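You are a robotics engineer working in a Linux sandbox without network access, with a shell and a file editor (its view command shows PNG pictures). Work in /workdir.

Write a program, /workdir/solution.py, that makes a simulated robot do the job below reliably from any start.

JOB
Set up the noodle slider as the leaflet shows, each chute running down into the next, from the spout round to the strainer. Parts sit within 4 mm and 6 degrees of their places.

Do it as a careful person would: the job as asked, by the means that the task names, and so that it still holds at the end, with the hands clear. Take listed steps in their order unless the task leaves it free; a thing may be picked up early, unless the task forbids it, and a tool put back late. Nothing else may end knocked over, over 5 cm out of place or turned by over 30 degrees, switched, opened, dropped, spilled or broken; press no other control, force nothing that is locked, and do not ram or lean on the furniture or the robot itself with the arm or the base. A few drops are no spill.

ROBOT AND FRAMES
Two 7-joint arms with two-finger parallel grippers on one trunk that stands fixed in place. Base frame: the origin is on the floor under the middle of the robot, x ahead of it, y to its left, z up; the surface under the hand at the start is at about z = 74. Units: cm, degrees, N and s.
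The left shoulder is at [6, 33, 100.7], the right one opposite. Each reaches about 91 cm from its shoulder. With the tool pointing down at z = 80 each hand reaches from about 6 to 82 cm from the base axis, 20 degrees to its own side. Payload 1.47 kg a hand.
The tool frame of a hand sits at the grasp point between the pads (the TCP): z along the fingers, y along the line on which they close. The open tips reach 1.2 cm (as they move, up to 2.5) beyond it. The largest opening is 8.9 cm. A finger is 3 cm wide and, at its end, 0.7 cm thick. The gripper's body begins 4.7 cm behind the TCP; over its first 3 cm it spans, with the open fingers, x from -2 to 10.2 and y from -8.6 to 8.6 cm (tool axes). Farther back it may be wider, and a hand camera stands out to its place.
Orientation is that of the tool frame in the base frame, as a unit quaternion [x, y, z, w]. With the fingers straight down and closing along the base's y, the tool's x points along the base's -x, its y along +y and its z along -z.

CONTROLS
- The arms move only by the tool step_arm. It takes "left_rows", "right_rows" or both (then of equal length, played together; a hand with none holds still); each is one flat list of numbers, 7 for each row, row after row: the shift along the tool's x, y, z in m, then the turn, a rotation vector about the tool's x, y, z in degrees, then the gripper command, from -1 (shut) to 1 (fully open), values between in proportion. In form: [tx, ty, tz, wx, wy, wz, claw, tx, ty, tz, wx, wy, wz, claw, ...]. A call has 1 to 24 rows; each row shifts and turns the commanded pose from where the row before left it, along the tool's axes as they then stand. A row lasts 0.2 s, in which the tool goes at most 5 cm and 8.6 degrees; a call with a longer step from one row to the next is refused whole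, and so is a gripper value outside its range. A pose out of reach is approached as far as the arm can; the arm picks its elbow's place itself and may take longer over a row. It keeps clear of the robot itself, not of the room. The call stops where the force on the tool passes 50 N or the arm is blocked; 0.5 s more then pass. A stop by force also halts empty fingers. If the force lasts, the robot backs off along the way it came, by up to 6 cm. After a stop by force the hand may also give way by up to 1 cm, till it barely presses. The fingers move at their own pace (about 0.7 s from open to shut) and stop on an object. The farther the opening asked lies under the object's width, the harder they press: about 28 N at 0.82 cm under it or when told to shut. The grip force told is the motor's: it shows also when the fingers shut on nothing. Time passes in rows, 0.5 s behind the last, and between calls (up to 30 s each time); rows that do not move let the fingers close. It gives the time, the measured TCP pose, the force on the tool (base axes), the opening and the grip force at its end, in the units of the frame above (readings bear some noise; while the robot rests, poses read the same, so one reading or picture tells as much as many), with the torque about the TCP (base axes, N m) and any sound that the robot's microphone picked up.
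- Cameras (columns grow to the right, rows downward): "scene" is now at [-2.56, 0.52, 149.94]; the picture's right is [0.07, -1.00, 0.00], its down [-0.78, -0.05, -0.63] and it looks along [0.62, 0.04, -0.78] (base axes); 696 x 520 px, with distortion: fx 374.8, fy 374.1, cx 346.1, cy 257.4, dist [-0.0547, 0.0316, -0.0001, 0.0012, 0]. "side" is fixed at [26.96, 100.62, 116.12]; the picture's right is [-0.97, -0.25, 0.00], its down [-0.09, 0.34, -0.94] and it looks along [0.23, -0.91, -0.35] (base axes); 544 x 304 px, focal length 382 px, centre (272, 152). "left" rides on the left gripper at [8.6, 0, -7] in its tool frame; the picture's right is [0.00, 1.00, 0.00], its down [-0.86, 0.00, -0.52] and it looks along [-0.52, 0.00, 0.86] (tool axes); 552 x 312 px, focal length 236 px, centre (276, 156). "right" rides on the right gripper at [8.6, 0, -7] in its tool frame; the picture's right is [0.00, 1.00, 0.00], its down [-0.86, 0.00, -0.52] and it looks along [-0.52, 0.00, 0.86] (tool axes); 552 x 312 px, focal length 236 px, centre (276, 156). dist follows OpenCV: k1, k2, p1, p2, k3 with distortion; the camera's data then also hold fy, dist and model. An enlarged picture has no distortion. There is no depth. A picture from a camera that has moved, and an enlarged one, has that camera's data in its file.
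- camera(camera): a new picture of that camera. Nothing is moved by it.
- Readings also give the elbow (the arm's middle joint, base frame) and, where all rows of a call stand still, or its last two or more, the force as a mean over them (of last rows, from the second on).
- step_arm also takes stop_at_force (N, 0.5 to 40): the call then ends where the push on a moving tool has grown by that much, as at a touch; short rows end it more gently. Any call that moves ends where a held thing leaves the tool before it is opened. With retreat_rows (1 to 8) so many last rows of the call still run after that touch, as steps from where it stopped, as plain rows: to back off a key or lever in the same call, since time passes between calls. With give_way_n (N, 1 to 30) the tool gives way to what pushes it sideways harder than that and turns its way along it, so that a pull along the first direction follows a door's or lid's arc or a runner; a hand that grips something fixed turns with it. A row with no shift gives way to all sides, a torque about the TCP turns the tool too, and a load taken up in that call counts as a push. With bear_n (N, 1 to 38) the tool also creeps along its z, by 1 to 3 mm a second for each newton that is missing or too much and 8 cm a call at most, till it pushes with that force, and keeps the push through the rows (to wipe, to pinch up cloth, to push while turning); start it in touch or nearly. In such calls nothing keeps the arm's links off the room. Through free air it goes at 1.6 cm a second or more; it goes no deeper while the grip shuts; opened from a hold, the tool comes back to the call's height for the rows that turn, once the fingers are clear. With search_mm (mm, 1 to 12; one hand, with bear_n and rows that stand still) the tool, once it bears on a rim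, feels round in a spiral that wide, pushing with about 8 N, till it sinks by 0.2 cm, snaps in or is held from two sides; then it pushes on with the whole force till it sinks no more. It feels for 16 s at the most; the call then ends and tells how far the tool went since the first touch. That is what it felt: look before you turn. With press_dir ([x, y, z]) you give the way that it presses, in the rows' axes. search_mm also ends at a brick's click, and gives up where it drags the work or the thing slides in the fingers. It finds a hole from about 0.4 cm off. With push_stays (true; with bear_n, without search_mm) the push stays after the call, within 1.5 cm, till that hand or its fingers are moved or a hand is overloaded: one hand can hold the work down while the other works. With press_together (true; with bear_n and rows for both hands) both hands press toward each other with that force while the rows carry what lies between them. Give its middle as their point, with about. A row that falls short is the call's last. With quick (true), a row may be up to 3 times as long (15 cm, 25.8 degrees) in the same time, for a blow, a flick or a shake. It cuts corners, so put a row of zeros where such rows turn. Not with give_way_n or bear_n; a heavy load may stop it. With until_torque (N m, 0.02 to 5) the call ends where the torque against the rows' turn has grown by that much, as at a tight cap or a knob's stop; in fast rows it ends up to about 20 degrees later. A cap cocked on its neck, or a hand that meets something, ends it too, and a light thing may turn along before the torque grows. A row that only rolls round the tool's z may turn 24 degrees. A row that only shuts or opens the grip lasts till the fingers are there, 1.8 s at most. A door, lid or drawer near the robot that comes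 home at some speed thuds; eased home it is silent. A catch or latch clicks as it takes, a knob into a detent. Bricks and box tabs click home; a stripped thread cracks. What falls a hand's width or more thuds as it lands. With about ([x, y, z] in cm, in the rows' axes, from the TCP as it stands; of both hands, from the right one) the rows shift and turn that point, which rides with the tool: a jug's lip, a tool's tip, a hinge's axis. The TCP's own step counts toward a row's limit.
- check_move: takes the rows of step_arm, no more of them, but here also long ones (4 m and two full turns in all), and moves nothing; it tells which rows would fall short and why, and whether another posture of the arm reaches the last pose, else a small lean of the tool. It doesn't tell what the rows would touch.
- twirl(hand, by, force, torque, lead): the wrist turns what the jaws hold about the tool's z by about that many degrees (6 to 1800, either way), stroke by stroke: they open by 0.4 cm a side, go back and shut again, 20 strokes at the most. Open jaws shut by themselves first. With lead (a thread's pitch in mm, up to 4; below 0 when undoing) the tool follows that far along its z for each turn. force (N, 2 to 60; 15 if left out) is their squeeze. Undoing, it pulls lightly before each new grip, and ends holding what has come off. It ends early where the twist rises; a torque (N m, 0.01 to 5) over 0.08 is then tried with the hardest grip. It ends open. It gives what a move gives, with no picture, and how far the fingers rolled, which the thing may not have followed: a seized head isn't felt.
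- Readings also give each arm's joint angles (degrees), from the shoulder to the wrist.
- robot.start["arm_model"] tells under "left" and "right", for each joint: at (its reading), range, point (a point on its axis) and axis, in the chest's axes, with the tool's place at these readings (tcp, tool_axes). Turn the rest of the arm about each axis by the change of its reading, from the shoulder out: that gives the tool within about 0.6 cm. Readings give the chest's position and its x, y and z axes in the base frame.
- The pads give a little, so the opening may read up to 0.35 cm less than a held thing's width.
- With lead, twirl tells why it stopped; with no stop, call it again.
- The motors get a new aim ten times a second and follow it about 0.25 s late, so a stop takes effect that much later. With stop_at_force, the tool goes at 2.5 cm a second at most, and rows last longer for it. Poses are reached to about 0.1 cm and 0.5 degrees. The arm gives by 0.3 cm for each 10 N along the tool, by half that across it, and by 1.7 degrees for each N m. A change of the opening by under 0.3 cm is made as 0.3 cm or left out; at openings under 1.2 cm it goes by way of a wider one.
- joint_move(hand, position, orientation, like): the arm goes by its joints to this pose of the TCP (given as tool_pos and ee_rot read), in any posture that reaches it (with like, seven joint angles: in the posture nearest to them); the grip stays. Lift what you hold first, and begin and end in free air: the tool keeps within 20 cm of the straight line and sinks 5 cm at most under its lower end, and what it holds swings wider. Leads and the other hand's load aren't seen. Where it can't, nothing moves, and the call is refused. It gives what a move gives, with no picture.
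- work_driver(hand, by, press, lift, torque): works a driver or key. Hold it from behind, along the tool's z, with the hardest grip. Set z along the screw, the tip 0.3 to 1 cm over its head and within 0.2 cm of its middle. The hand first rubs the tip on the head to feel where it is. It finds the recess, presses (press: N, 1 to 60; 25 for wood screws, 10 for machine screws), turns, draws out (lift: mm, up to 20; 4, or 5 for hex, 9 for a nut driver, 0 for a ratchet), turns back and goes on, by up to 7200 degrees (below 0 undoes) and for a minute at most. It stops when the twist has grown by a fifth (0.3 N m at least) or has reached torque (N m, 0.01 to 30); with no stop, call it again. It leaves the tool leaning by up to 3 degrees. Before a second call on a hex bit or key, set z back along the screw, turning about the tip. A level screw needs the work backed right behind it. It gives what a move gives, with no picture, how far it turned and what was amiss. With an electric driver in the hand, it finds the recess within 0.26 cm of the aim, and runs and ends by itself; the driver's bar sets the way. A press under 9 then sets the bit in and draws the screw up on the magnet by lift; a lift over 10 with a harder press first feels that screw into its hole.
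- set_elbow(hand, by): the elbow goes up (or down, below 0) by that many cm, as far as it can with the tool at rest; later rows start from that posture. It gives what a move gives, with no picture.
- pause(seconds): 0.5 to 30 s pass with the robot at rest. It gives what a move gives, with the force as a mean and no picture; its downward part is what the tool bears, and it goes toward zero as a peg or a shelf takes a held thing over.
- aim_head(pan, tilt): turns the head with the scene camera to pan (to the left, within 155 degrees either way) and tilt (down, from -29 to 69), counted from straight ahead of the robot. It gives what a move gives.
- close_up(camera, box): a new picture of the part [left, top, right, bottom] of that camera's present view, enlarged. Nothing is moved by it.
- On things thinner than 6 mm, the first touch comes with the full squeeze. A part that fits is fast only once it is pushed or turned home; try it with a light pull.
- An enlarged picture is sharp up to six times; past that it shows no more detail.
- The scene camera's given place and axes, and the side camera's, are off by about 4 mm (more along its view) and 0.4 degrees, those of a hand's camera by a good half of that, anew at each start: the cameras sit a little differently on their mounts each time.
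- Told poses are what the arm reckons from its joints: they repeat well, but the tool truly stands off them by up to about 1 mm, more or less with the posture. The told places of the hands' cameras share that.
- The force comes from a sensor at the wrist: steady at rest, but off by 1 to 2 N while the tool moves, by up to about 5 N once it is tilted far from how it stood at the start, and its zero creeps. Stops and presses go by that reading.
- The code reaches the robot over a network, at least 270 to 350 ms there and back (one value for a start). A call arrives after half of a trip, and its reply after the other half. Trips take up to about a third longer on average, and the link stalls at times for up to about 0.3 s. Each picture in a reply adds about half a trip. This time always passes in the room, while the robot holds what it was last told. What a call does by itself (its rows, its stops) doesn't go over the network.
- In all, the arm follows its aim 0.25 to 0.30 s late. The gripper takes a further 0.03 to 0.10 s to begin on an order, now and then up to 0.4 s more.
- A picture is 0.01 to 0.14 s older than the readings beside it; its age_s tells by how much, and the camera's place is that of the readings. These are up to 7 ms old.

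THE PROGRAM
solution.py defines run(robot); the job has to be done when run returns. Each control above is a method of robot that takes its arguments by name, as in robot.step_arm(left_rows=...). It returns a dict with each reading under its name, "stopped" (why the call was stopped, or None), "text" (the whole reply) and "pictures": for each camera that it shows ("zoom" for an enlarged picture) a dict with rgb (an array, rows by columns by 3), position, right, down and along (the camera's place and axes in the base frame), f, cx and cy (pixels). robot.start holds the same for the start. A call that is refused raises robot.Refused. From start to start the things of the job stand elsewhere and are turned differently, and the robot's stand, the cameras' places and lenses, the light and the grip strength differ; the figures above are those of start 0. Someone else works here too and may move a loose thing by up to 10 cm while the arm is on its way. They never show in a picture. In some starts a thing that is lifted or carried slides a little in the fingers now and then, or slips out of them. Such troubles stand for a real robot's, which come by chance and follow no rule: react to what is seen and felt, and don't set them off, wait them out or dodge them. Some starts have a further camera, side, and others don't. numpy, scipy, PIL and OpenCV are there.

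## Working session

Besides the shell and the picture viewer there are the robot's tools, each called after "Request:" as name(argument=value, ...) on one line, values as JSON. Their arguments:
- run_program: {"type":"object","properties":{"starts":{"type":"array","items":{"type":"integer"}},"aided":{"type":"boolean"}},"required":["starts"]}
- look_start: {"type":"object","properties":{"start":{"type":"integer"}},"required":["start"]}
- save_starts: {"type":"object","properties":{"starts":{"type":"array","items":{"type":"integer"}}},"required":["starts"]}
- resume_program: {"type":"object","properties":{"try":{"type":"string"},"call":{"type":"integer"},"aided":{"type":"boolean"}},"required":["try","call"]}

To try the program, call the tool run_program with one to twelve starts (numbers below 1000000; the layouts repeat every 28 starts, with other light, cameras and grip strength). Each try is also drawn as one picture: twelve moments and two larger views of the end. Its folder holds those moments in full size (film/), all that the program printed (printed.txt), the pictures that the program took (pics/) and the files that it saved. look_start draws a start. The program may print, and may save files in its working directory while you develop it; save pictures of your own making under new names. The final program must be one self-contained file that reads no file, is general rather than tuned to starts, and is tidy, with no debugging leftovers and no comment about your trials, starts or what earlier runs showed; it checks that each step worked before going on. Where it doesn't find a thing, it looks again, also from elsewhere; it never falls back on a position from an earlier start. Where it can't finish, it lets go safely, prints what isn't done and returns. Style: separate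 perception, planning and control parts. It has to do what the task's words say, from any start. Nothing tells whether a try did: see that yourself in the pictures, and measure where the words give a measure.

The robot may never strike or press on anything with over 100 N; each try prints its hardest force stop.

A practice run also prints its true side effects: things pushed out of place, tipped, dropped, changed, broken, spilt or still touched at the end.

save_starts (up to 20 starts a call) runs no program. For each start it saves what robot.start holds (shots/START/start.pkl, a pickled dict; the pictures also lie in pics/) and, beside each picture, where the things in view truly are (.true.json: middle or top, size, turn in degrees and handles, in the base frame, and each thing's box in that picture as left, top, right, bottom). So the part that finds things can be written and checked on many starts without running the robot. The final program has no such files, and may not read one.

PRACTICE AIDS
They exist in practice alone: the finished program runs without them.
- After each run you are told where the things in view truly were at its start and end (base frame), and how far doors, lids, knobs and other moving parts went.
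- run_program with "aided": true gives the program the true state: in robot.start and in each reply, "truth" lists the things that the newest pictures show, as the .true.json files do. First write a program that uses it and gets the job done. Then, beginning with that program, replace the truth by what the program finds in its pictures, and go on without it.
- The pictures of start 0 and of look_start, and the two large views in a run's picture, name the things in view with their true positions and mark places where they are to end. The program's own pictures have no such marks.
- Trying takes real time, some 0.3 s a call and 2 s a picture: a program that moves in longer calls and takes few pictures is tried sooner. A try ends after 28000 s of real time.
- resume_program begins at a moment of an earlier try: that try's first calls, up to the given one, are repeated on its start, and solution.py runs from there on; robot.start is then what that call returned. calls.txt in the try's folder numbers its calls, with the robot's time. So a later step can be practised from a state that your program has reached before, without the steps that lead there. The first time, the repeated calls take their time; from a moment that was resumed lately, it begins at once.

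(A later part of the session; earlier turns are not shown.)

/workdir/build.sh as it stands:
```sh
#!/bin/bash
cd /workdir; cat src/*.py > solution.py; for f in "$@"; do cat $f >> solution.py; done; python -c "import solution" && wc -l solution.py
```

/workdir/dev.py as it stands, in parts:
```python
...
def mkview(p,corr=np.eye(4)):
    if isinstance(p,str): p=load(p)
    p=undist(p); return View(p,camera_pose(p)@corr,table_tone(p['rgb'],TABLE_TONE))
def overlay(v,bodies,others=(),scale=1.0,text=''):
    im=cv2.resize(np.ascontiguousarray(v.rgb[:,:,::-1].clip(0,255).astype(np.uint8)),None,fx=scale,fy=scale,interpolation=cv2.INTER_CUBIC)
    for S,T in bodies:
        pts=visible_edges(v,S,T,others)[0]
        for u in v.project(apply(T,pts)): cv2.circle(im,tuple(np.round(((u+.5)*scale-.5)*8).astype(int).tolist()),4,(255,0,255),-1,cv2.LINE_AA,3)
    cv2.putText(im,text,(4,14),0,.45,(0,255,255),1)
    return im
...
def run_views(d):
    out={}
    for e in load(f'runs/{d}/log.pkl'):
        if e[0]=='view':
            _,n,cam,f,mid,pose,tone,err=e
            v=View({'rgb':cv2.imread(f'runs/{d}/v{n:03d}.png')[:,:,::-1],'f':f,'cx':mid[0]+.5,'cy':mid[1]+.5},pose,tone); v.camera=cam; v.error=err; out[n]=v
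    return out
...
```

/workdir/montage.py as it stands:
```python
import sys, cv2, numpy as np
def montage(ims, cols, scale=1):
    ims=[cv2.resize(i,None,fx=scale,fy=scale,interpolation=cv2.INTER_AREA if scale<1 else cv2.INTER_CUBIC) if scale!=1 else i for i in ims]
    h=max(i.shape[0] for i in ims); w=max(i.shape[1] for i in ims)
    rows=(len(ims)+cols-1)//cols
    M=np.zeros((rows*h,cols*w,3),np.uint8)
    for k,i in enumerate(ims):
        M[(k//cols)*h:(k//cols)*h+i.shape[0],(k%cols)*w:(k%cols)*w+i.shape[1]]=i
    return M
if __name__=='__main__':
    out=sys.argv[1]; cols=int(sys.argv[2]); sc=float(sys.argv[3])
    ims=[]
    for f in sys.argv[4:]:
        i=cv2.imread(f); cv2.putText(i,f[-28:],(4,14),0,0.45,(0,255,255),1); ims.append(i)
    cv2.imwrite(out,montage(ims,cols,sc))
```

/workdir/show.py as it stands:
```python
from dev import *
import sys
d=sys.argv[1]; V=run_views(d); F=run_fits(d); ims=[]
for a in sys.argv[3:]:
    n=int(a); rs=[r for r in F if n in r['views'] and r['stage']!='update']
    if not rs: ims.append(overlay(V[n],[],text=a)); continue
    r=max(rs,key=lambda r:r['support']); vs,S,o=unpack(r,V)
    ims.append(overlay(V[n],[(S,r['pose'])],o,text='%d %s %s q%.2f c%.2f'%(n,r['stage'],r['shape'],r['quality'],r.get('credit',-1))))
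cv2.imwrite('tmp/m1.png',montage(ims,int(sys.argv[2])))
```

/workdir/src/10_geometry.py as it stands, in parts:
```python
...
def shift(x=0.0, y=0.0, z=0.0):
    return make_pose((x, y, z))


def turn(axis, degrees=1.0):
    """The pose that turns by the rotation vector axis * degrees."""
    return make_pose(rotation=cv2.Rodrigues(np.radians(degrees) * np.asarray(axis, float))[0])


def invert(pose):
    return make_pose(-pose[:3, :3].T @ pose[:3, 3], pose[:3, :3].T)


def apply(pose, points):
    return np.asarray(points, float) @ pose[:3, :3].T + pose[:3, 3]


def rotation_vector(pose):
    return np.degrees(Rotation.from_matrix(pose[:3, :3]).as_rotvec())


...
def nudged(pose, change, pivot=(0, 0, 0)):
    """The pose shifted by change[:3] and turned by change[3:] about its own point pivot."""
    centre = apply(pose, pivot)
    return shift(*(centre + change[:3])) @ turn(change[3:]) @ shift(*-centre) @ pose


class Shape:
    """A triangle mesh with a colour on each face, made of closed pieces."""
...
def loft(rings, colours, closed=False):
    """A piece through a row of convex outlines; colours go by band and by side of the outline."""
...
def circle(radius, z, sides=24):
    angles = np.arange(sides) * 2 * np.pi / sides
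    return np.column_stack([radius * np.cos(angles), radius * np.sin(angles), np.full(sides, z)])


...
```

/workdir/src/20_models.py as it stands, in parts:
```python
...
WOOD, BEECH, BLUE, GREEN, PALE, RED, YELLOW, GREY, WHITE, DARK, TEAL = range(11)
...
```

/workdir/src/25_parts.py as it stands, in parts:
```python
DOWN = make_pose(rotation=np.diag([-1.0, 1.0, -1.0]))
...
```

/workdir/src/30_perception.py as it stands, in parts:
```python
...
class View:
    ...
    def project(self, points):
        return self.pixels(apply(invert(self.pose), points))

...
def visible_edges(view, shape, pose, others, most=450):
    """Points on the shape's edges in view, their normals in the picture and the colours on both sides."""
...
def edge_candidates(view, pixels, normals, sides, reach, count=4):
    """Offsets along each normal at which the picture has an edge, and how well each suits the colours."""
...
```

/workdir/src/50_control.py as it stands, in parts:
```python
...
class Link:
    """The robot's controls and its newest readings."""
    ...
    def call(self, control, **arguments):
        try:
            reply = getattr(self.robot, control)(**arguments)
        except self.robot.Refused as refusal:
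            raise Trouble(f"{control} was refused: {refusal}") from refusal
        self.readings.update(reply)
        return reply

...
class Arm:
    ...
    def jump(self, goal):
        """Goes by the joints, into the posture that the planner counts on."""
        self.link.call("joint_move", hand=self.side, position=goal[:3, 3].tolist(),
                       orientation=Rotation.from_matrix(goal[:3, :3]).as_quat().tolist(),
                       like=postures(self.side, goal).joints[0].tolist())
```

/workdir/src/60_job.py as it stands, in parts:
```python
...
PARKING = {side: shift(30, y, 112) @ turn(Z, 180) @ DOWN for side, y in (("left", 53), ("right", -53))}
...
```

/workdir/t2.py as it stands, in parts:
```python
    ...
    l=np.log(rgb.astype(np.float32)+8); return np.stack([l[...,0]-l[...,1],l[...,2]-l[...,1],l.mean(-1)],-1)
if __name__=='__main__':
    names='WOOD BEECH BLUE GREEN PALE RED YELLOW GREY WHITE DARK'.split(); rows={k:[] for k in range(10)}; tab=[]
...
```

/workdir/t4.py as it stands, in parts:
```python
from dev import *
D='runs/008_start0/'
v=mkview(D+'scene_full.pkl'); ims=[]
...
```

```bash
cd /workdir && tail -n +5 runs/011_start0/detail.txt | cut -c1-220; python show.py 011_start0 2 23 24 25 26
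```

```text
   measure v [19] q 0.76 s 0.21 c 0.76 d[ 0.03 -0.05 -0.02] r[ 0.2  0.  -1. ]
   plan left cost 0.0 lean 0 [ 62.  12. -53. 125.  12.  48. -86.]
   feel False d[ 0.04 -0.01 -0.01] r[ 0.2 -0.1  0.1] F [-0.1, 0.4, 0.4] M [-0.04, -0.02, -0.01]
   measure v [20] q 0.65 s 0.24 c 0.65 d[ 0.04 -0.02 -0.02] r[-0.1  0.  -0.5]
   opening 0.00 -> 5.31 F [-0.1, 0.0, 0.0]
   seat v [21, 22] q 0.79 s 0.39 c -1.00 d[ 0.03 -0.03 -0.01] r[ 0.1  0.1 -0. ]
   hold v [23] q 0.53 s 0.17 c 0.53 d[ 0.15 -0.1   0.09] r[-0.5 -0.6 -0.5]
   hold v [24] q 0.43 s 0.16 c 0.43 d[-0.02 -0.03  0.01] r[-0.2  0.1 -0.3]
   settled [ 0.01  0.11 -0.08] 0.45
   stop at call 60 stopped in row 7 (left hand): the force on the tool changed by as much as was asked; the commanded pose now lies on the row's line, as far along as the tool got
   feel True d[0.06 0.03 0.95] r[ 0.4  0.1 -0.2] F [0.0, -0.2, 0.0] M [0.05, -0.02, 0.0]
   hold v [25] q 0.43 s 0.16 c 0.43 d[ 0.01 -0.   -0.  ] r[-0.  -0.1 -0. ]
   settled [-0.01 -0.01  0.04] 0.34
   stop at call 65 stopped in row 13 (left hand): the force on the tool changed by as much as was asked; the commanded pose now lies on the row's line, as far along as the tool got
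   feel True d[-0.01 -0.07  0.51] r[0.1 0.2 0.1] F [0.0, -2.0, 0.6] M [-0.12, -0.01, 0.0]
   hold v [26] q 0.44 s 0.16 c 0.44 d[-0.01 -0.01  0.  ] r[-0.1  0.1 -0.4]
   settled [ 0.03  0.03 -0.05] 0.58
   stop at call 72 stopped in row 12 (left hand): the force on the tool changed by as much as was asked; the commanded pose now lies on the row's line, as far along as the tool got
   feel True d[ 0.01 -0.06  0.56] r[-0.1  0.1  0.2] F [-0.2, 0.1, 0.3] M [-0.04, 0.01, 0.0]
   !! mount the dipping cup doesn't go in
```

View /workdir/tmp/m1.png

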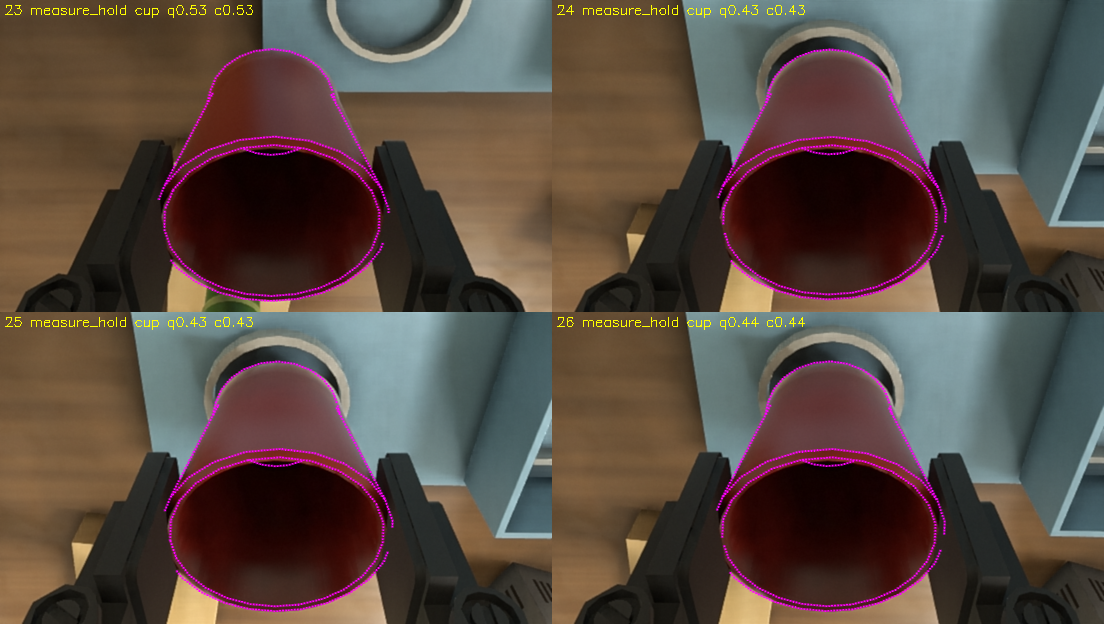

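```bash
cd /workdir && cat > exp1.py <<'EOF'

def run(robot):
    np.set_printoptions(precision=2, suppress=True, linewidth=200, floatmode="fixed")
    link = Link(robot); arm = Arm(link, "left")
    out = open("detail.txt", "w")
    r = Arm(link, "right"); r.jump(PARKING["right"])
    start = shift(50, 8, 100) @ turn(Z, 90) @ DOWN
    arm.jump(start)
    cmd = [start]
    def go(poses, tag):
        steps = [invert(a) @ b for a, b in zip([cmd[0], *poses], poses)]
        rows = [float(v) for s in steps for v in (*s[:3, 3] / 100, *rotation_vector(s), 1)]
        link.call("step_arm", left_rows=rows); cmd[0] = poses[-1]
        print(tag, (arm.pose - cmd[0])[:3, 3], rotation_vector(arm.pose @ invert(cmd[0])), "tip", apply(arm.pose, (0, 0, 17))[:2] - apply(cmd[0], (0, 0, 17))[:2], np.array(link.readings["left_joint angles"]).round(1).tolist(), file=out, flush=True)
    def line(d, n): return [shift(*(np.array(d) * k / n)) @ cmd[0] for k in range(1, n + 1)]
    go(line((0, 0, -10), 6), "down10")
    go([cmd[0]] * 10, "wait")
    go([cmd[0]] * 10, "wait")
    for k in range(6): go(line((0, 0.04, 0), 1), "y+")
    for k in range(6): go(line((0, -0.04, 0), 1), "y-")
    for k in range(2):
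        go(line((0, 0, 1), 3), "up1"); go(line((0, 0, -0.5), 5), "dn.5"); go(line((0, 0, -0.5), 5), "dn.5")
    rng = np.random.default_rng(1)
    for k in range(5):
        go(line(rng.normal(size=3) * 1.5, 3), "rand")
        c = cmd[0]; n = 16
        go([nudged(c, (1 - j / n) * np.array([0.25 * np.cos(j * np.pi / 2), 0.25 * np.sin(j * np.pi / 2), 0.2 * np.sin(j * np.pi / 2), 1.2 * np.cos(j * np.pi / 2), 1.2 * np.sin(j * np.pi / 2), 1.2 * np.cos(j * np.pi / 2)])) for j in range(1, n + 1)], "  degauss")
        go(line((0, 0, -0.5), 5), "  dn.5")
EOF
./build.sh exp1.py
```

```text
1447 solution.py
```

Request:
run_program(starts=[11])

```text
start 11: the program ran to its end; ended at 74 s after 38 calls; force stops 0; side effects: none; picture: runs/012_start11/film.png
truly, at the start (base frame, cm): shortest pillar middle [53.0, 21.0, 76.8], turned 84.0 degrees; noodle chute middle [39.2, -41.3, 76.4], turned -68.0 degrees; short pillar middle [69.5, 29.7, 79.7], turned -89.0 degrees; noodle chute middle [48.7, -43.4, 76.4], turned -84.0 degrees; tall pillar middle [69.7, 13.5, 82.0], turned -89.0 degrees; noodle chute middle [57.6, -36.3, 76.4], turned 97.0 degrees; tallest pillar middle [69.6, 24.3, 84.2], turned -89.0 degrees; noodle chute middle [68.9, -40.8, 76.4], turned 89.0 degrees; water pump middle [58.9, 33.5, 76.0], turned -41.0 degrees; noodle strainer middle [70.9, 2.5, 75.6], turned -3.0 degrees; dipping cup middle [40.9, 24.7, 76.8], turned 105.0 degrees; riser pipe middle [69.4, 35.1, 85.0], turned -89.0 degrees; water spout middle [48.9, 15.1, 76.1], turned -3.0 degrees; slider base middle [55.3, -10.0, 76.6], turned -90.0 degrees
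truly, at the end (base frame, cm): shortest pillar middle [53.0, 21.0, 76.8], turned 84.0 degrees; noodle chute middle [39.2, -41.3, 76.4], turned -68.0 degrees; short pillar middle [69.5, 29.7, 79.7], turned -89.0 degrees; noodle chute middle [48.7, -43.4, 76.4], turned -84.0 degrees; tall pillar middle [69.7, 13.5, 82.0], turned -89.0 degrees; noodle chute middle [57.6, -36.3, 76.4], turned 97.0 degrees; tallest pillar middle [69.6, 24.3, 84.2], turned -89.0 degrees; noodle chute middle [68.9, -40.8, 76.4], turned 89.0 degrees; water pump middle [58.9, 33.5, 76.0], turned -41.0 degrees; noodle strainer middle [70.9, 2.5, 75.6], turned -3.0 degrees; dipping cup middle [40.9, 24.7, 76.8], turned 105.0 degrees; riser pipe middle [69.4, 35.1, 85.0], turned -89.0 degrees; water spout middle [48.9, 15.1, 76.1], turned -3.0 degrees; slider base middle [55.3, -10.0, 76.6], turned -90.0 degrees; pillar holder middle [69.6, 24.3, 75.0], turned -89.0 degrees
```

```bash
cd /workdir && cat runs/012_start11/detail.txt
```

```text
down10 [-0.04  0.05 -0.02] [ 0.16 -0.00  0.00] tip [-0.04  0.10] [35.6, 11.0, -6.3, 114.9, 1.2, 54.3, -61.3]
wait [-0.05  0.05  0.00] [ 0.16 -0.00  0.00] tip [-0.05  0.10] [35.6, 11.0, -6.3, 114.9, 1.2, 54.3, -61.3]
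wait [-0.05  0.05  0.00] [ 0.16 -0.00  0.00] tip [-0.05  0.10] [35.6, 11.0, -6.3, 114.9, 1.2, 54.3, -61.3]
y+ [-0.05  0.01  0.00] [ 0.16 -0.00  0.00] tip [-0.05  0.06] [35.6, 11.0, -6.3, 114.9, 1.2, 54.3, -61.3]
y+ [-0.05 -0.03  0.00] [ 0.16 -0.00  0.00] tip [-0.05  0.02] [35.6, 11.0, -6.3, 114.9, 1.2, 54.3, -61.3]
y+ [-0.01  0.04  0.01] [ 0.16 -0.00  0.00] tip [-0.01  0.09] [35.5, 10.9, -6.3, 115.0, 1.2, 54.2, -61.4]
y+ [-0.02 -0.01  0.01] [ 0.16 -0.00  0.00] tip [-0.02  0.04] [35.5, 10.9, -6.3, 115.0, 1.2, 54.2, -61.4]
y+ [-0.02 -0.05  0.01] [ 0.16 -0.00  0.00] tip [-0.02 -0.00] [35.5, 10.9, -6.3, 115.0, 1.2, 54.2, -61.4]
y+ [0.00 0.02 0.02] [ 0.16 -0.00  0.00] tip [0.00 0.07] [35.5, 10.8, -6.4, 115.1, 1.2, 54.2, -61.5]
y- [-0.01  0.05  0.02] [ 0.16 -0.00  0.00] tip [-0.01  0.10] [35.5, 10.8, -6.4, 115.1, 1.2, 54.2, -61.5]
y- [-0.04 -0.01  0.00] [ 0.16 -0.00 -0.16] tip [-0.04  0.04] [35.5, 10.9, -6.3, 115.0, 1.2, 54.2, -61.4]
y- [-0.03  0.04  0.00] [ 0.16 -0.00  0.00] tip [-0.03  0.09] [35.5, 10.9, -6.3, 115.0, 1.2, 54.2, -61.4]
y- [-0.03 -0.04  0.00] [ 0.16 -0.00 -0.16] tip [-0.03  0.01] [35.6, 11.0, -6.3, 114.9, 1.2, 54.3, -61.3]
y- [-0.02  0.02  0.00] [ 0.16 -0.00  0.00] tip [-0.02  0.07] [35.6, 11.0, -6.3, 115.0, 1.2, 54.3, -61.3]
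y- [-0.02  0.06  0.00] [ 0.16 -0.00  0.00] tip [-0.02  0.11] [35.6, 11.0, -6.3, 115.0, 1.2, 54.3, -61.3]
up1 [-0.01 -0.02 -0.03] [ 0.24 -0.08  0.00] tip [0.01 0.05] [35.6, 10.3, -6.2, 114.1, 1.1, 55.7, -61.2]
dn.5 [-0.01  0.01 -0.02] [ 0.16 -0.00  0.00] tip [-0.01  0.06] [35.5, 10.7, -6.1, 114.4, 1.2, 55.1, -61.2]
dn.5 [ 0.00 -0.02 -0.02] [ 0.16 -0.00  0.00] tip [0.00 0.03] [35.5, 11.1, -6.1, 114.8, 1.2, 54.3, -61.3]
up1 [-0.04  0.00 -0.04] [ 0.24 -0.08  0.00] tip [-0.02  0.07] [35.4, 10.3, -6.0, 114.2, 1.1, 55.7, -61.2]
dn.5 [-0.03  0.01 -0.07] [ 0.16 -0.00  0.00] tip [-0.03  0.06] [35.4, 10.7, -6.0, 114.5, 1.1, 55.0, -61.2]
dn.5 [ 0.00 -0.03 -0.04] [ 0.16 -0.00  0.00] tip [0.00 0.02] [35.3, 11.1, -5.9, 114.8, 1.2, 54.2, -61.2]
rand [-0.08  0.06 -0.04] [ 0.16 -0.00  0.00] tip [-0.08  0.11] [34.3, 10.4, -6.5, 115.0, 1.2, 54.9, -62.8]
  degauss [ 0.00 -0.02  0.01] [-0.16 -0.32 -0.16] tip [ 0.10 -0.07] [34.0, 10.2, -6.1, 115.2, 1.4, 54.4, -63.0]
  dn.5 [-0.01 -0.01 -0.04] [-0.08 -0.24 -0.16] tip [ 0.06 -0.04] [33.9, 10.6, -6.1, 115.6, 1.4, 53.6, -63.0]
rand [ 0.02  0.03 -0.08] [-0.16 -0.32 -0.16] tip [ 0.11 -0.02] [33.7, 5.9, -6.2, 120.6, 0.8, 53.2, -62.9]
  degauss [ 0.02 -0.01 -0.06] [-0.08  0.24  0.16] tip [-0.06 -0.03] [33.5, 6.2, -5.9, 120.0, 1.1, 54.0, -62.9]
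  dn.5 [-0.00 -0.00 -0.04] [-0.08  0.24  0.16] tip [-0.08 -0.02] [33.4, 6.6, -5.9, 120.4, 1.1, 53.3, -63.0]
rand [ 0.04 -0.01 -0.00] [-0.08  0.24  0.16] tip [-0.03 -0.04] [33.1, 4.2, -6.0, 122.4, 0.8, 53.7, -63.3]
  degauss [ 0.01 -0.04 -0.06] [-0.08 -0.08 -0.16] tip [ 0.04 -0.07] [32.9, 4.0, -5.8, 122.8, 0.6, 53.2, -63.2]
  dn.5 [ 0.06 -0.04 -0.03] [-0.08 -0.08 -0.16] tip [ 0.09 -0.07] [32.9, 4.4, -5.7, 123.0, 0.6, 52.4, -63.3]
rand [ 0.00 -0.08 -0.04] [-0.08 -0.08 -0.16] tip [ 0.02 -0.11] [32.7, 4.4, -5.8, 121.6, 0.6, 53.8, -63.5]
  degauss [-0.01 -0.07 -0.00] [ 0.08 -0.24  0.08] tip [ 0.06 -0.05] [32.6, 4.4, -5.5, 121.6, 0.3, 53.9, -63.0]
  dn.5 [-0.01 -0.07 -0.07] [ 0.08 -0.24  0.08] tip [ 0.06 -0.05] [32.5, 4.8, -5.5, 122.0, 0.3, 53.1, -63.0]
rand [ 0.07 -0.07 -0.05] [ 0.08 -0.24  0.08] tip [ 0.14 -0.05] [32.9, 3.9, -5.0, 124.4, 0.1, 51.6, -62.1]
  degauss [ 0.06 -0.06 -0.01] [ 0.08 -0.08 -0.16] tip [ 0.08 -0.04] [32.7, 4.0, -4.8, 124.3, 0.2, 51.8, -62.4]
  dn.5 [ 0.06 -0.05  0.00] [ 0.08 -0.08 -0.16] tip [ 0.08 -0.03] [32.6, 4.4, -4.7, 124.6, 0.3, 51.1, -62.5]
```

```bash
cd /workdir && cat > shapefit.py <<'EOF'
from dev import *
def shapefit(build,P,free,items,iters=6,show=True):
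    """items: list of (view,pose,others,spread6,group). Each view gets its own pose nudge + shared per group."""
    P=dict(P); items=[list(i) for i in items]
    groups=sorted({i[4] for i in items}); nv=len(items); npar=len(free)
    x=np.zeros(npar+6*len(groups)+6*nv); P0=dict(P)
    def state(x):
        Q={**P0,**{k:P0[k]+x[j] for j,k in enumerate(free)}}
        return Q
    def pose_of(x,k,S):
        g=groups.index(items[k][4]); a=x[npar+6*g:][:6]+x[npar+6*len(groups)+6*k:][:6]
        return nudged(items[k][1],a,c0)
    c0=build(**P0).centre
    sig=np.r_[[0.3]*npar,np.concatenate([next(i[3] for i in items if i[4]==g) for g in groups]),np.tile([.04,.04,.04,.05,.05,.05],nv)]
    for it in range(iters):
        S=build(**state(x)); Sd=[build(**state(x+1e-3*np.eye(len(x))[j])) for j in range(npar)]
        A=[];B=[];W=[]
        for k,(v,_,others,_,g) in enumerate(items):
            T=pose_of(x,k,S); pts,nrm,sides=visible_edges(v,S,T,others,most=900)
            a,b=S.corners[S.edges[:,0]],S.corners[S.edges[:,1]]
            t=np.clip(np.einsum('nej,ej->ne',pts[:,None]-a,b-a)/np.sum((b-a)**2,1),0,1)
            e=np.linalg.norm(a+t[...,None]*(b-a)-pts[:,None],axis=2).argmin(1); t=t[np.arange(len(e)),e][:,None]
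            pix=v.project(apply(T,pts)); J=np.zeros((len(pts),len(x)))
            for j in range(npar):
                q=Sd[j].corners[S.edges[e,0]]*(1-t)+Sd[j].corners[S.edges[e,1]]*t
                J[:,j]=np.sum((v.project(apply(T,q))-pix)*nrm,1)*1e3
            gi=groups.index(g)
            for j in range(6):
                d=np.zeros(len(x)); d[npar+6*gi+j]=1e-3
                J[:,npar+6*gi+j]=J[:,npar+6*len(groups)+6*k+j]=np.sum((v.project(apply(pose_of(x+d,k,S),pts))-pix)*nrm,1)*1e3
            off,w=edge_candidates(v,pix,nrm,sides,6 if it<3 else 3)
            A.append(J);B.append(off);W.append(w)
        A,B,W=map(np.concatenate,(A,B,W)); dx=np.zeros(len(x))
        for width in np.geomspace(3 if it<3 else 1.2,0.8,6):
            pull=W*np.exp(-.5*((B-(A@dx)[:,None])/width)**2); pull/=(pull.sum(1)+.06)[:,None]; pull*=0.25/width**2
            H=A.T@(pull.sum(1)[:,None]*A)+np.diag(sig**-2.); dx=np.linalg.solve(H,A.T@(pull*B).sum(1)-x/sig**2)
        x+=dx
    C=np.sqrt(np.diag(np.linalg.inv(H))); Q=state(x); S=build(**Q)
    print(' '.join('%s=%.3f±%.3f'%(k,Q[k],C[j]) for j,k in enumerate(free)),'| groups',x[npar:npar+6*len(groups)].reshape(-1,6).round(2).tolist())
    if show: cv2.imwrite('tmp/m1.png',montage([overlay(i[0],[(S,pose_of(x,k,S))],i[2]) for k,i in enumerate(items)][:9],3 if nv>4 else 2,0.85 if nv>4 else 1))
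    return Q
L0=nudged(np.eye(4),np.array([.07,.21,.19,.14,-.21,-.11])); R0=nudged(np.eye(4),np.array([.01,.05,.05,.15,.09,.05]))
def bowl(colour):
    def b(foot,waist,rim,height,wall,floor):
        n=48
        return Shape([loft([circle(r,z,n) for r,z in [(foot,0),(foot,waist),(rim,height),(rim-wall,height),(foot-wall,waist),(foot-wall,floor)]],colour)])
    return b
if __name__=='__main__':
    import sys
    V=run_views('011_start0'); D='runs/008_start0/'
    sp=np.array([.3,.3,.05,.05,.05,.01])
    if sys.argv[1]=='cup':
        T=shift(52.3,25,74)
        items=[(v,T,[],sp,0) for v in [V[19],V[20]]+[mkview(D+f'cup{k}.pkl',L0) for k in range(3)]]
        shapefit(bowl(RED),dict(foot=2.15,waist=1.,rim=2.8,height=5.5,wall=.22,floor=.3),['foot','waist','rim','height','wall'],items)
    else:
        T=shift(52.9,52.9,74)
        items=[(v,T,[],sp,0) for v in [mkview(D+f'str{k}.pkl',L0) for k in range(3)]]
        shapefit(bowl(YELLOW),dict(foot=2.15,waist=1.2,rim=2.8,height=3.2,wall=.22,floor=.3),['foot','waist','rim','height','wall','floor'],items)
EOF
python shapefit.py str; cp tmp/m1.png tmp/m2.png; python shapefit.py cup
```

```text
foot=2.093±0.004 waist=0.458±0.013 rim=2.800±0.004 height=3.158±0.009 wall=0.186±0.003 floor=0.465±0.014 | groups [[0.05, 0.02, -0.09, 0.01, -0.04, 0.0]]
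foot=2.134±0.004 waist=-0.159±0.025 rim=2.795±0.004 height=5.388±0.021 wall=0.173±0.002 | groups [[0.08, 0.01, 0.05, -0.04, -0.01, -0.0]]
```

View /workdir/tmp/m1.png

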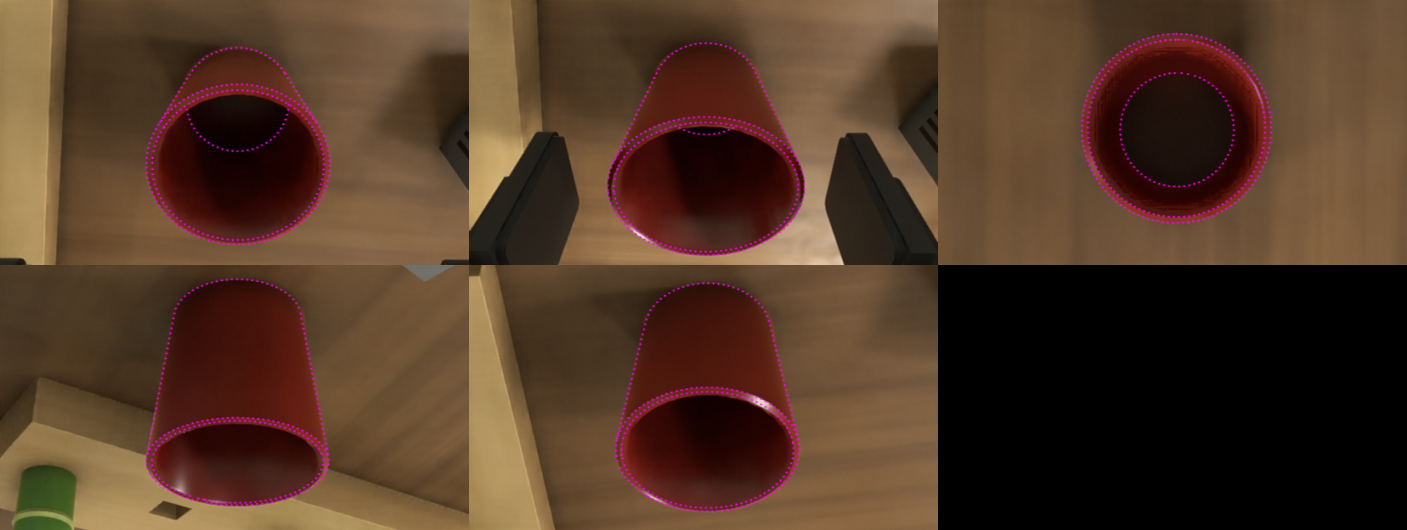

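```bash
cd /workdir && python - <<'EOF'
from shapefit import *
def cone(colour):
    def b(foot,rim,height,wall,floor):
        return Shape([loft([circle(r,z,32) for r,z in [(foot,0),(rim,height),(rim-wall,height),(foot-wall+(rim-foot)*floor/height,floor)]],colour)])
    return b
V=run_views('011_start0'); D='runs/008_start0/'; sp=np.array([.3,.3,.03,.05,.05,.01])
items=[(v,shift(52.3,25,74),[],sp,0) for v in [V[19],V[20]]+[mkview(D+f'cup{k}.pkl',L0) for k in range(3)]+[mkview('runs/003_start0/cup_side.pkl',L0)]]
shapefit(cone(RED),dict(foot=2.13,rim=2.8,height=5.45,wall=.18,floor=.3),['foot','rim','height','wall','floor'],items)
items=[(v,shift(52.9,52.9,74),[],sp,0) for v in [mkview(D+f'str{k}.pkl',L0) for k in range(3)]]
shapefit(cone(YELLOW),dict(foot=2.1,rim=2.8,height=3.15,wall=.18,floor=.3),['foot','rim','height','wall','floor'],items)
EOF
```

```text
foot=2.155±0.004 rim=2.796±0.003 height=5.528±0.008 wall=0.171±0.002 floor=-0.063±0.024 | groups [[0.07, 0.01, -0.06, -0.02, -0.09, -0.0]]
foot=1.989±0.008 rim=2.795±0.004 height=3.245±0.012 wall=0.168±0.003 floor=0.379±0.020 | groups [[0.03, 0.03, -0.08, 0.05, -0.02, -0.0]]
```

View /workdir/tmp/m1.png

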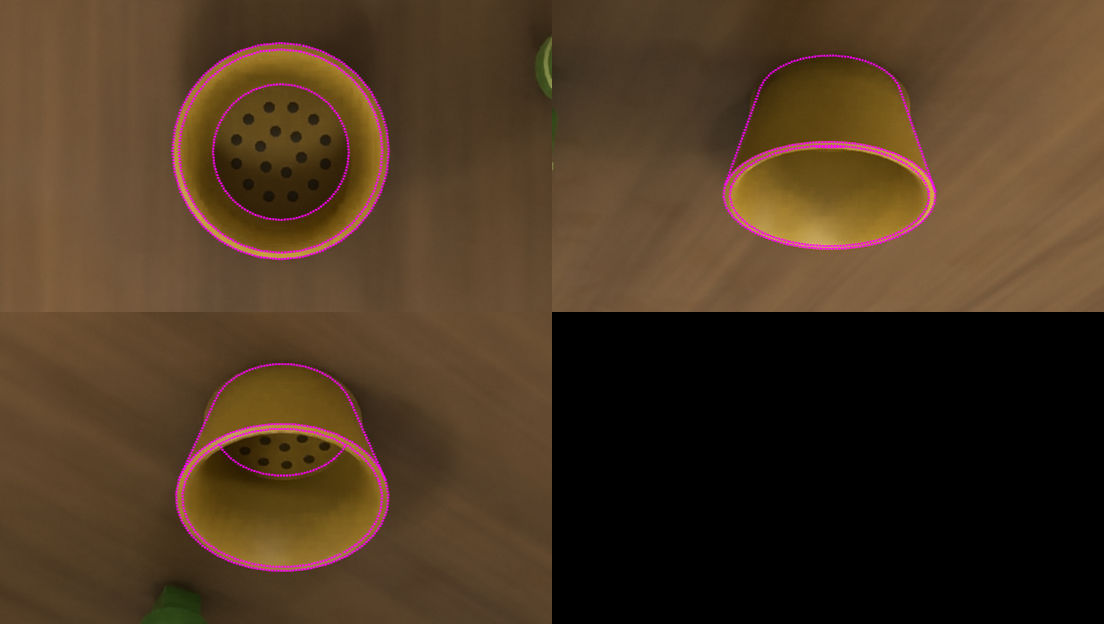

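```bash
cd /workdir && python - <<'EOF'
from shapefit import *
def b(foot,h1,neck,h2,rim,height,wall,floor):
    return Shape([loft([circle(r,z,32) for r,z in [(foot,0),(foot,h1),(neck,h2),(rim,height),(rim-wall,height),(neck-wall,floor)]],YELLOW)])
D='runs/008_start0/'; sp=np.array([.3,.3,.03,.05,.05,.01])
items=[(v,shift(52.9,52.9,74),[],sp,0) for v in [mkview(D+f'str{k}.pkl',L0) for k in range(3)]]
shapefit(b,dict(foot=2.17,h1=.35,neck=2.14,h2=.8,rim=2.8,height=3.2,wall=.17,floor=.4),['foot','neck','h2','rim','height','wall'],items,show=False)
ims=[cv2.resize(np.clip(cv2.imread(D+f)[30:200,170:390]*2.0,0,255).astype(np.uint8),None,fx=2.6,fy=2.6,interpolation=cv2.INTER_CUBIC) for f in('str1.png','str2.png')]
cv2.imwrite('tmp/m1.png',montage(ims,2))
EOF
```

```text
foot=2.174±0.007 neck=2.064±0.005 h2=0.186±0.023 rim=2.804±0.004 height=3.072±0.008 wall=0.161±0.003 | groups [[0.07, 0.02, -0.02, 0.04, -0.01, -0.0]]
```

View /workdir/tmp/m1.png

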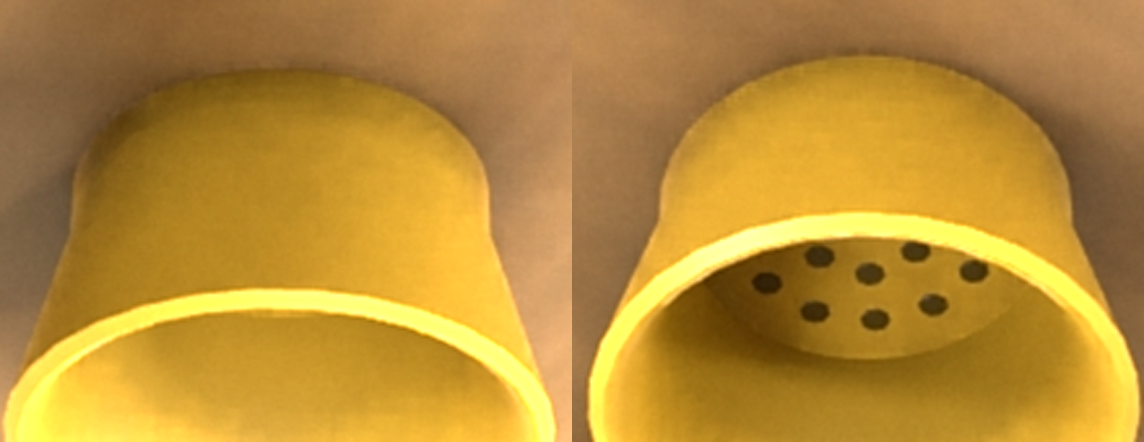

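```bash
cd /workdir && python - <<'EOF'
from shapefit import *
def b(foot,r1,h1,neck,h2,rim,height,wall,floor,fr):
    return Shape([loft([circle(r,z,32) for r,z in [(foot,0),(r1,h1),(neck,h2),(rim,height),(rim-wall,height),(neck-wall,h2),(fr,floor)]],YELLOW)])
D='runs/008_start0/'; sp=np.array([.3,.3,.03,.05,.05,.01])
items=[(v,shift(52.95,52.92,73.97),[],sp,0) for v in [mkview(D+f'str{k}.pkl',L0) for k in range(3)]]
for init in (dict(foot=1.95,r1=2.18,h1=.3,neck=2.25,h2=1.3),dict(foot=2.1,r1=2.2,h1=.5,neck=2.3,h2=1.5)):
    Q=shapefit(b,dict(**init,rim=2.8,height=3.2,wall=.17,floor=.3,fr=1.95),['foot','r1','h1','neck','h2','rim','height','wall','floor','fr'],items,show=False)
S=b(**Q); ims=[]
for it in items[1:]:
    v=it[0]; v.rgb=v.rgb*2; ims.append(overlay(v,[(S,it[1])],scale=2.6)[78:520,442:1014])
cv2.imwrite('tmp/m1.png',montage(ims,2))
EOF
```

```text
foot=2.212±0.011 r1=2.212±0.010 h1=-0.000±0.018 neck=2.257±0.026 h2=0.843±0.111 rim=2.807±0.004 height=3.039±0.013 wall=0.159±0.003 floor=0.351±0.018 fr=1.905±0.005 | groups [[0.03, -0.01, -0.0, 0.03, -0.03, -0.0]]
foot=2.214±0.010 r1=2.225±0.026 h1=0.652±0.123 neck=2.413±0.072 h2=1.466±0.289 rim=2.807±0.004 height=3.037±0.013 wall=0.160±0.003 floor=0.350±0.017 fr=1.905±0.005 | groups [[0.04, -0.01, 0.0, 0.03, -0.03, -0.0]]
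```

View /workdir/tmp/m1.png

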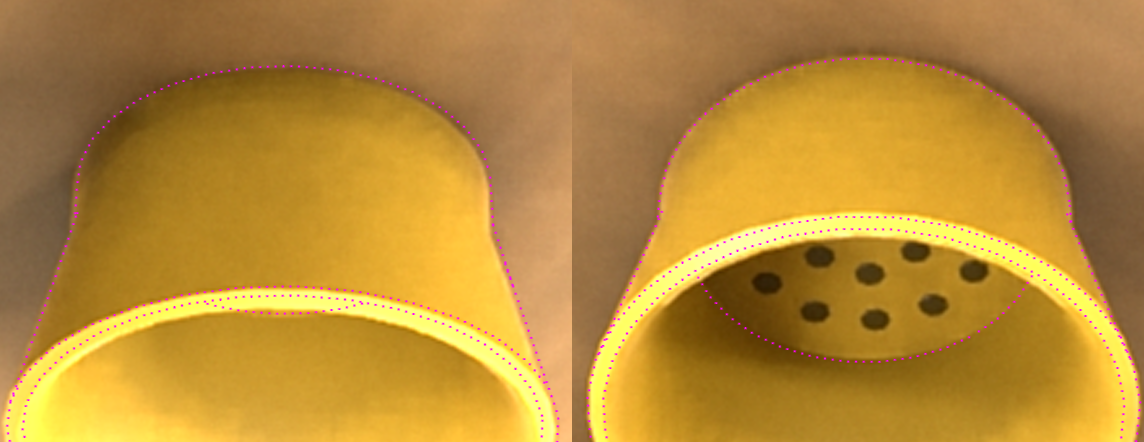

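```bash
cd /workdir && python - <<'EOF'
from shapefit import *
def mk(colour):
  def b(foot,waist,top,rc,zc,rb,floor,fr):
    bead=[(rc+rb*np.cos(a),zc+rb*np.sin(a)) for a in np.radians([0,36,72,108,144,180])]
    return Shape([loft([circle(r,z,32) for r,z in [(foot,0),(foot,waist),(top,zc-.2)]+bead+[(fr,floor)]],colour)])
  return b
D='runs/008_start0/'; sp=np.array([.3,.3,.03,.05,.05,.01]); V=run_views('011_start0'); ims=[]
free=['foot','waist','top','rc','zc','rb','floor','fr']
items=[(v,shift(52.95,52.92,73.97),[],sp,0) for v in [mkview(D+f'str{k}.pkl',L0) for k in range(3)]]
Q=shapefit(mk(YELLOW),dict(foot=2.2,waist=.85,top=2.7,rc=2.66,zc=3.05,rb=.14,floor=.35,fr=1.9),free,items,show=False)
for it in items[1:]:
    v=it[0]; v.rgb=v.rgb*2; ims.append(overlay(v,[(mk(YELLOW)(**Q),shift(.035,-.01,0)@it[1])],scale=2.3)[70:620,340:920])
items=[(v,shift(52.37,25.01,73.97),[],sp,0) for v in [V[19],V[20]]+[mkview(D+f'cup{k}.pkl',L0) for k in range(3)]+[mkview('runs/003_start0/cup_side.pkl',L0)]]
Q=shapefit(mk(RED),dict(foot=2.2,waist=.85,top=2.75,rc=2.66,zc=5.35,rb=.14,floor=.35,fr=1.9),free[:6],items,show=False)
for it in items[3:5]:
    v=it[0]; v.rgb=v.rgb*2; ims.append(overlay(v,[(mk(RED)(**Q),it[1])],scale=2.0)[20:620,260:840])
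cv2.imwrite('tmp/m1.png',montage(ims,2))
EOF
```

```text
foot=2.219±0.008 waist=0.639±0.048 top=2.723±0.011 rc=2.651±0.004 zc=2.958±0.014 rb=0.161±0.005 floor=0.333±0.017 fr=1.907±0.005 | groups [[0.03, -0.01, 0.0, 0.03, -0.03, -0.0]]
foot=2.194±0.007 waist=0.298±0.065 top=2.751±0.005 rc=2.680±0.003 zc=5.471±0.010 rb=0.110±0.003 | groups [[0.0, -0.01, -0.01, 0.05, 0.03, -0.0]]
```

View /workdir/tmp/m1.png

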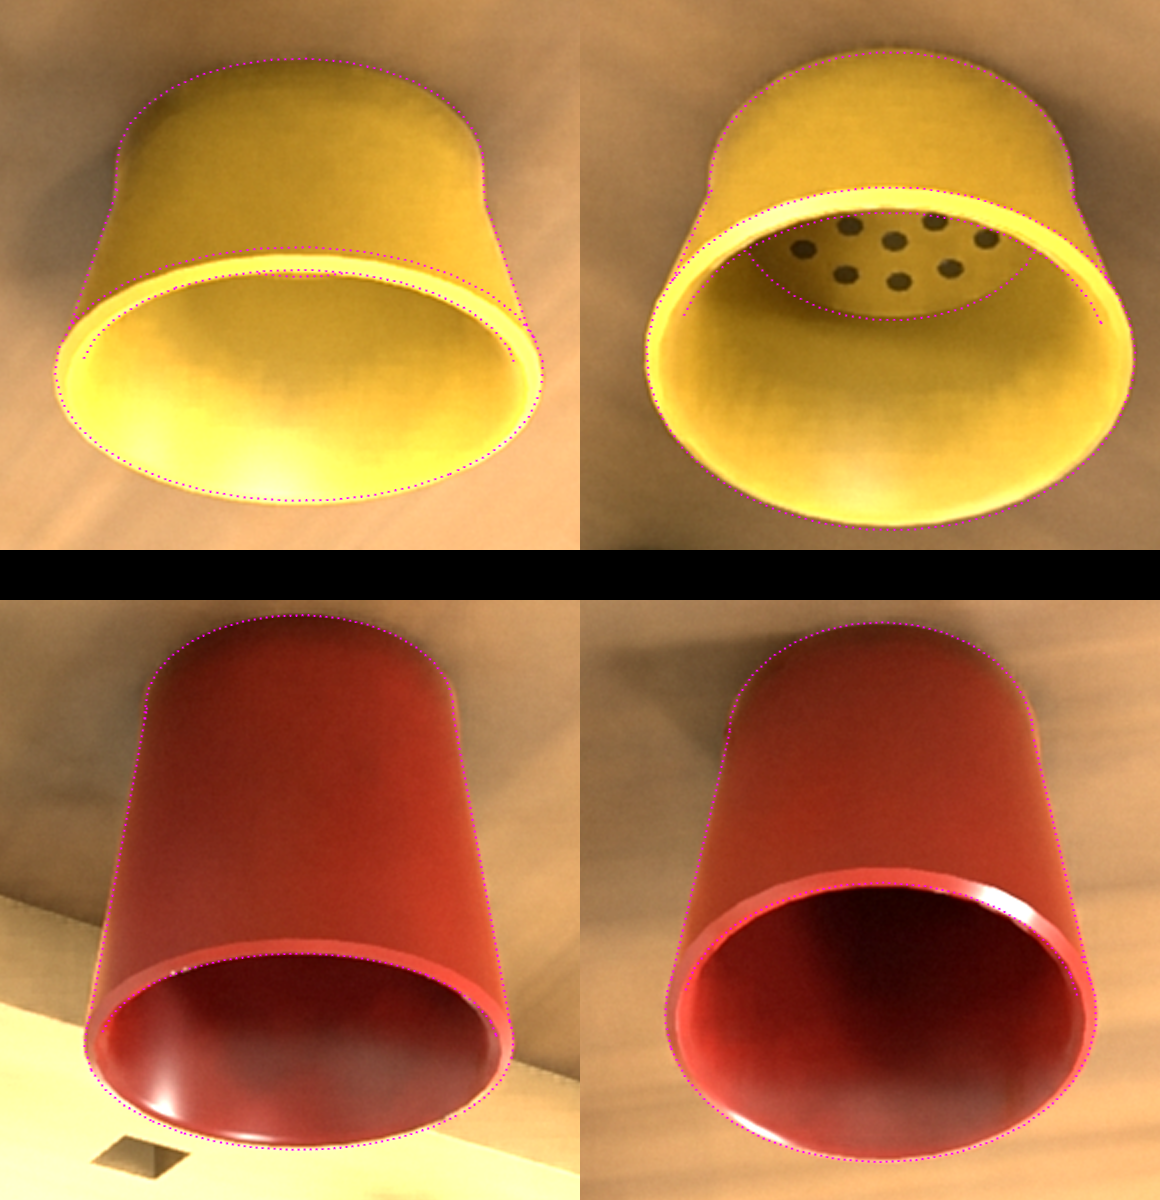

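```bash
cd /workdir && python - <<'EOF'
from shapefit import *
def mk(colour):
  def b(foot,waist,rim,height,wall,floor):
    i=rim-wall
    return Shape([loft([circle(r,z,32) for r,z in [(foot,0),(foot,waist),(rim,height),(i+.02,height),(i+.005,height-.008),(i-.005,height-.024),(foot-wall,waist),(foot-wall,floor)]],colour)])
  return b
D='runs/008_start0/'; sp=np.array([.3,.3,.05,.05,.05,.01]); V=run_views('011_start0'); ims=[]
free=['foot','waist','rim','height','wall','floor']
items=[(v,shift(52.95,52.92,73.97),[],sp,0) for v in [mkview(D+f'str{k}.pkl',L0) for k in range(3)]]
Q=shapefit(mk(YELLOW),dict(foot=2.2,waist=.85,rim=2.8,height=3.2,wall=.3,floor=.3),free,items,show=False)
items=[(v,shift(52.37,25.01,73.97),[],sp,0) for v in [V[19],V[20]]+[mkview(D+f'cup{k}.pkl',L0) for k in range(3)]+[mkview('runs/003_start0/cup_side.pkl',L0)]]
Q=shapefit(mk(RED),dict(foot=2.2,waist=.85,rim=2.8,height=5.5,wall=.3,floor=.3),free[:5],items,show=False)
EOF
```

```text
foot=2.224±0.006 waist=0.688±0.039 rim=2.808±0.004 height=3.020±0.011 wall=0.318±0.005 floor=0.329±0.016 | groups [[0.03, -0.01, 0.0, 0.04, -0.04, -0.0]]
foot=2.270±0.004 waist=0.947±0.048 rim=2.801±0.003 height=5.418±0.008 wall=0.316±0.003 | groups [[0.0, 0.02, 0.03, 0.07, -0.06, 0.0]]
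```

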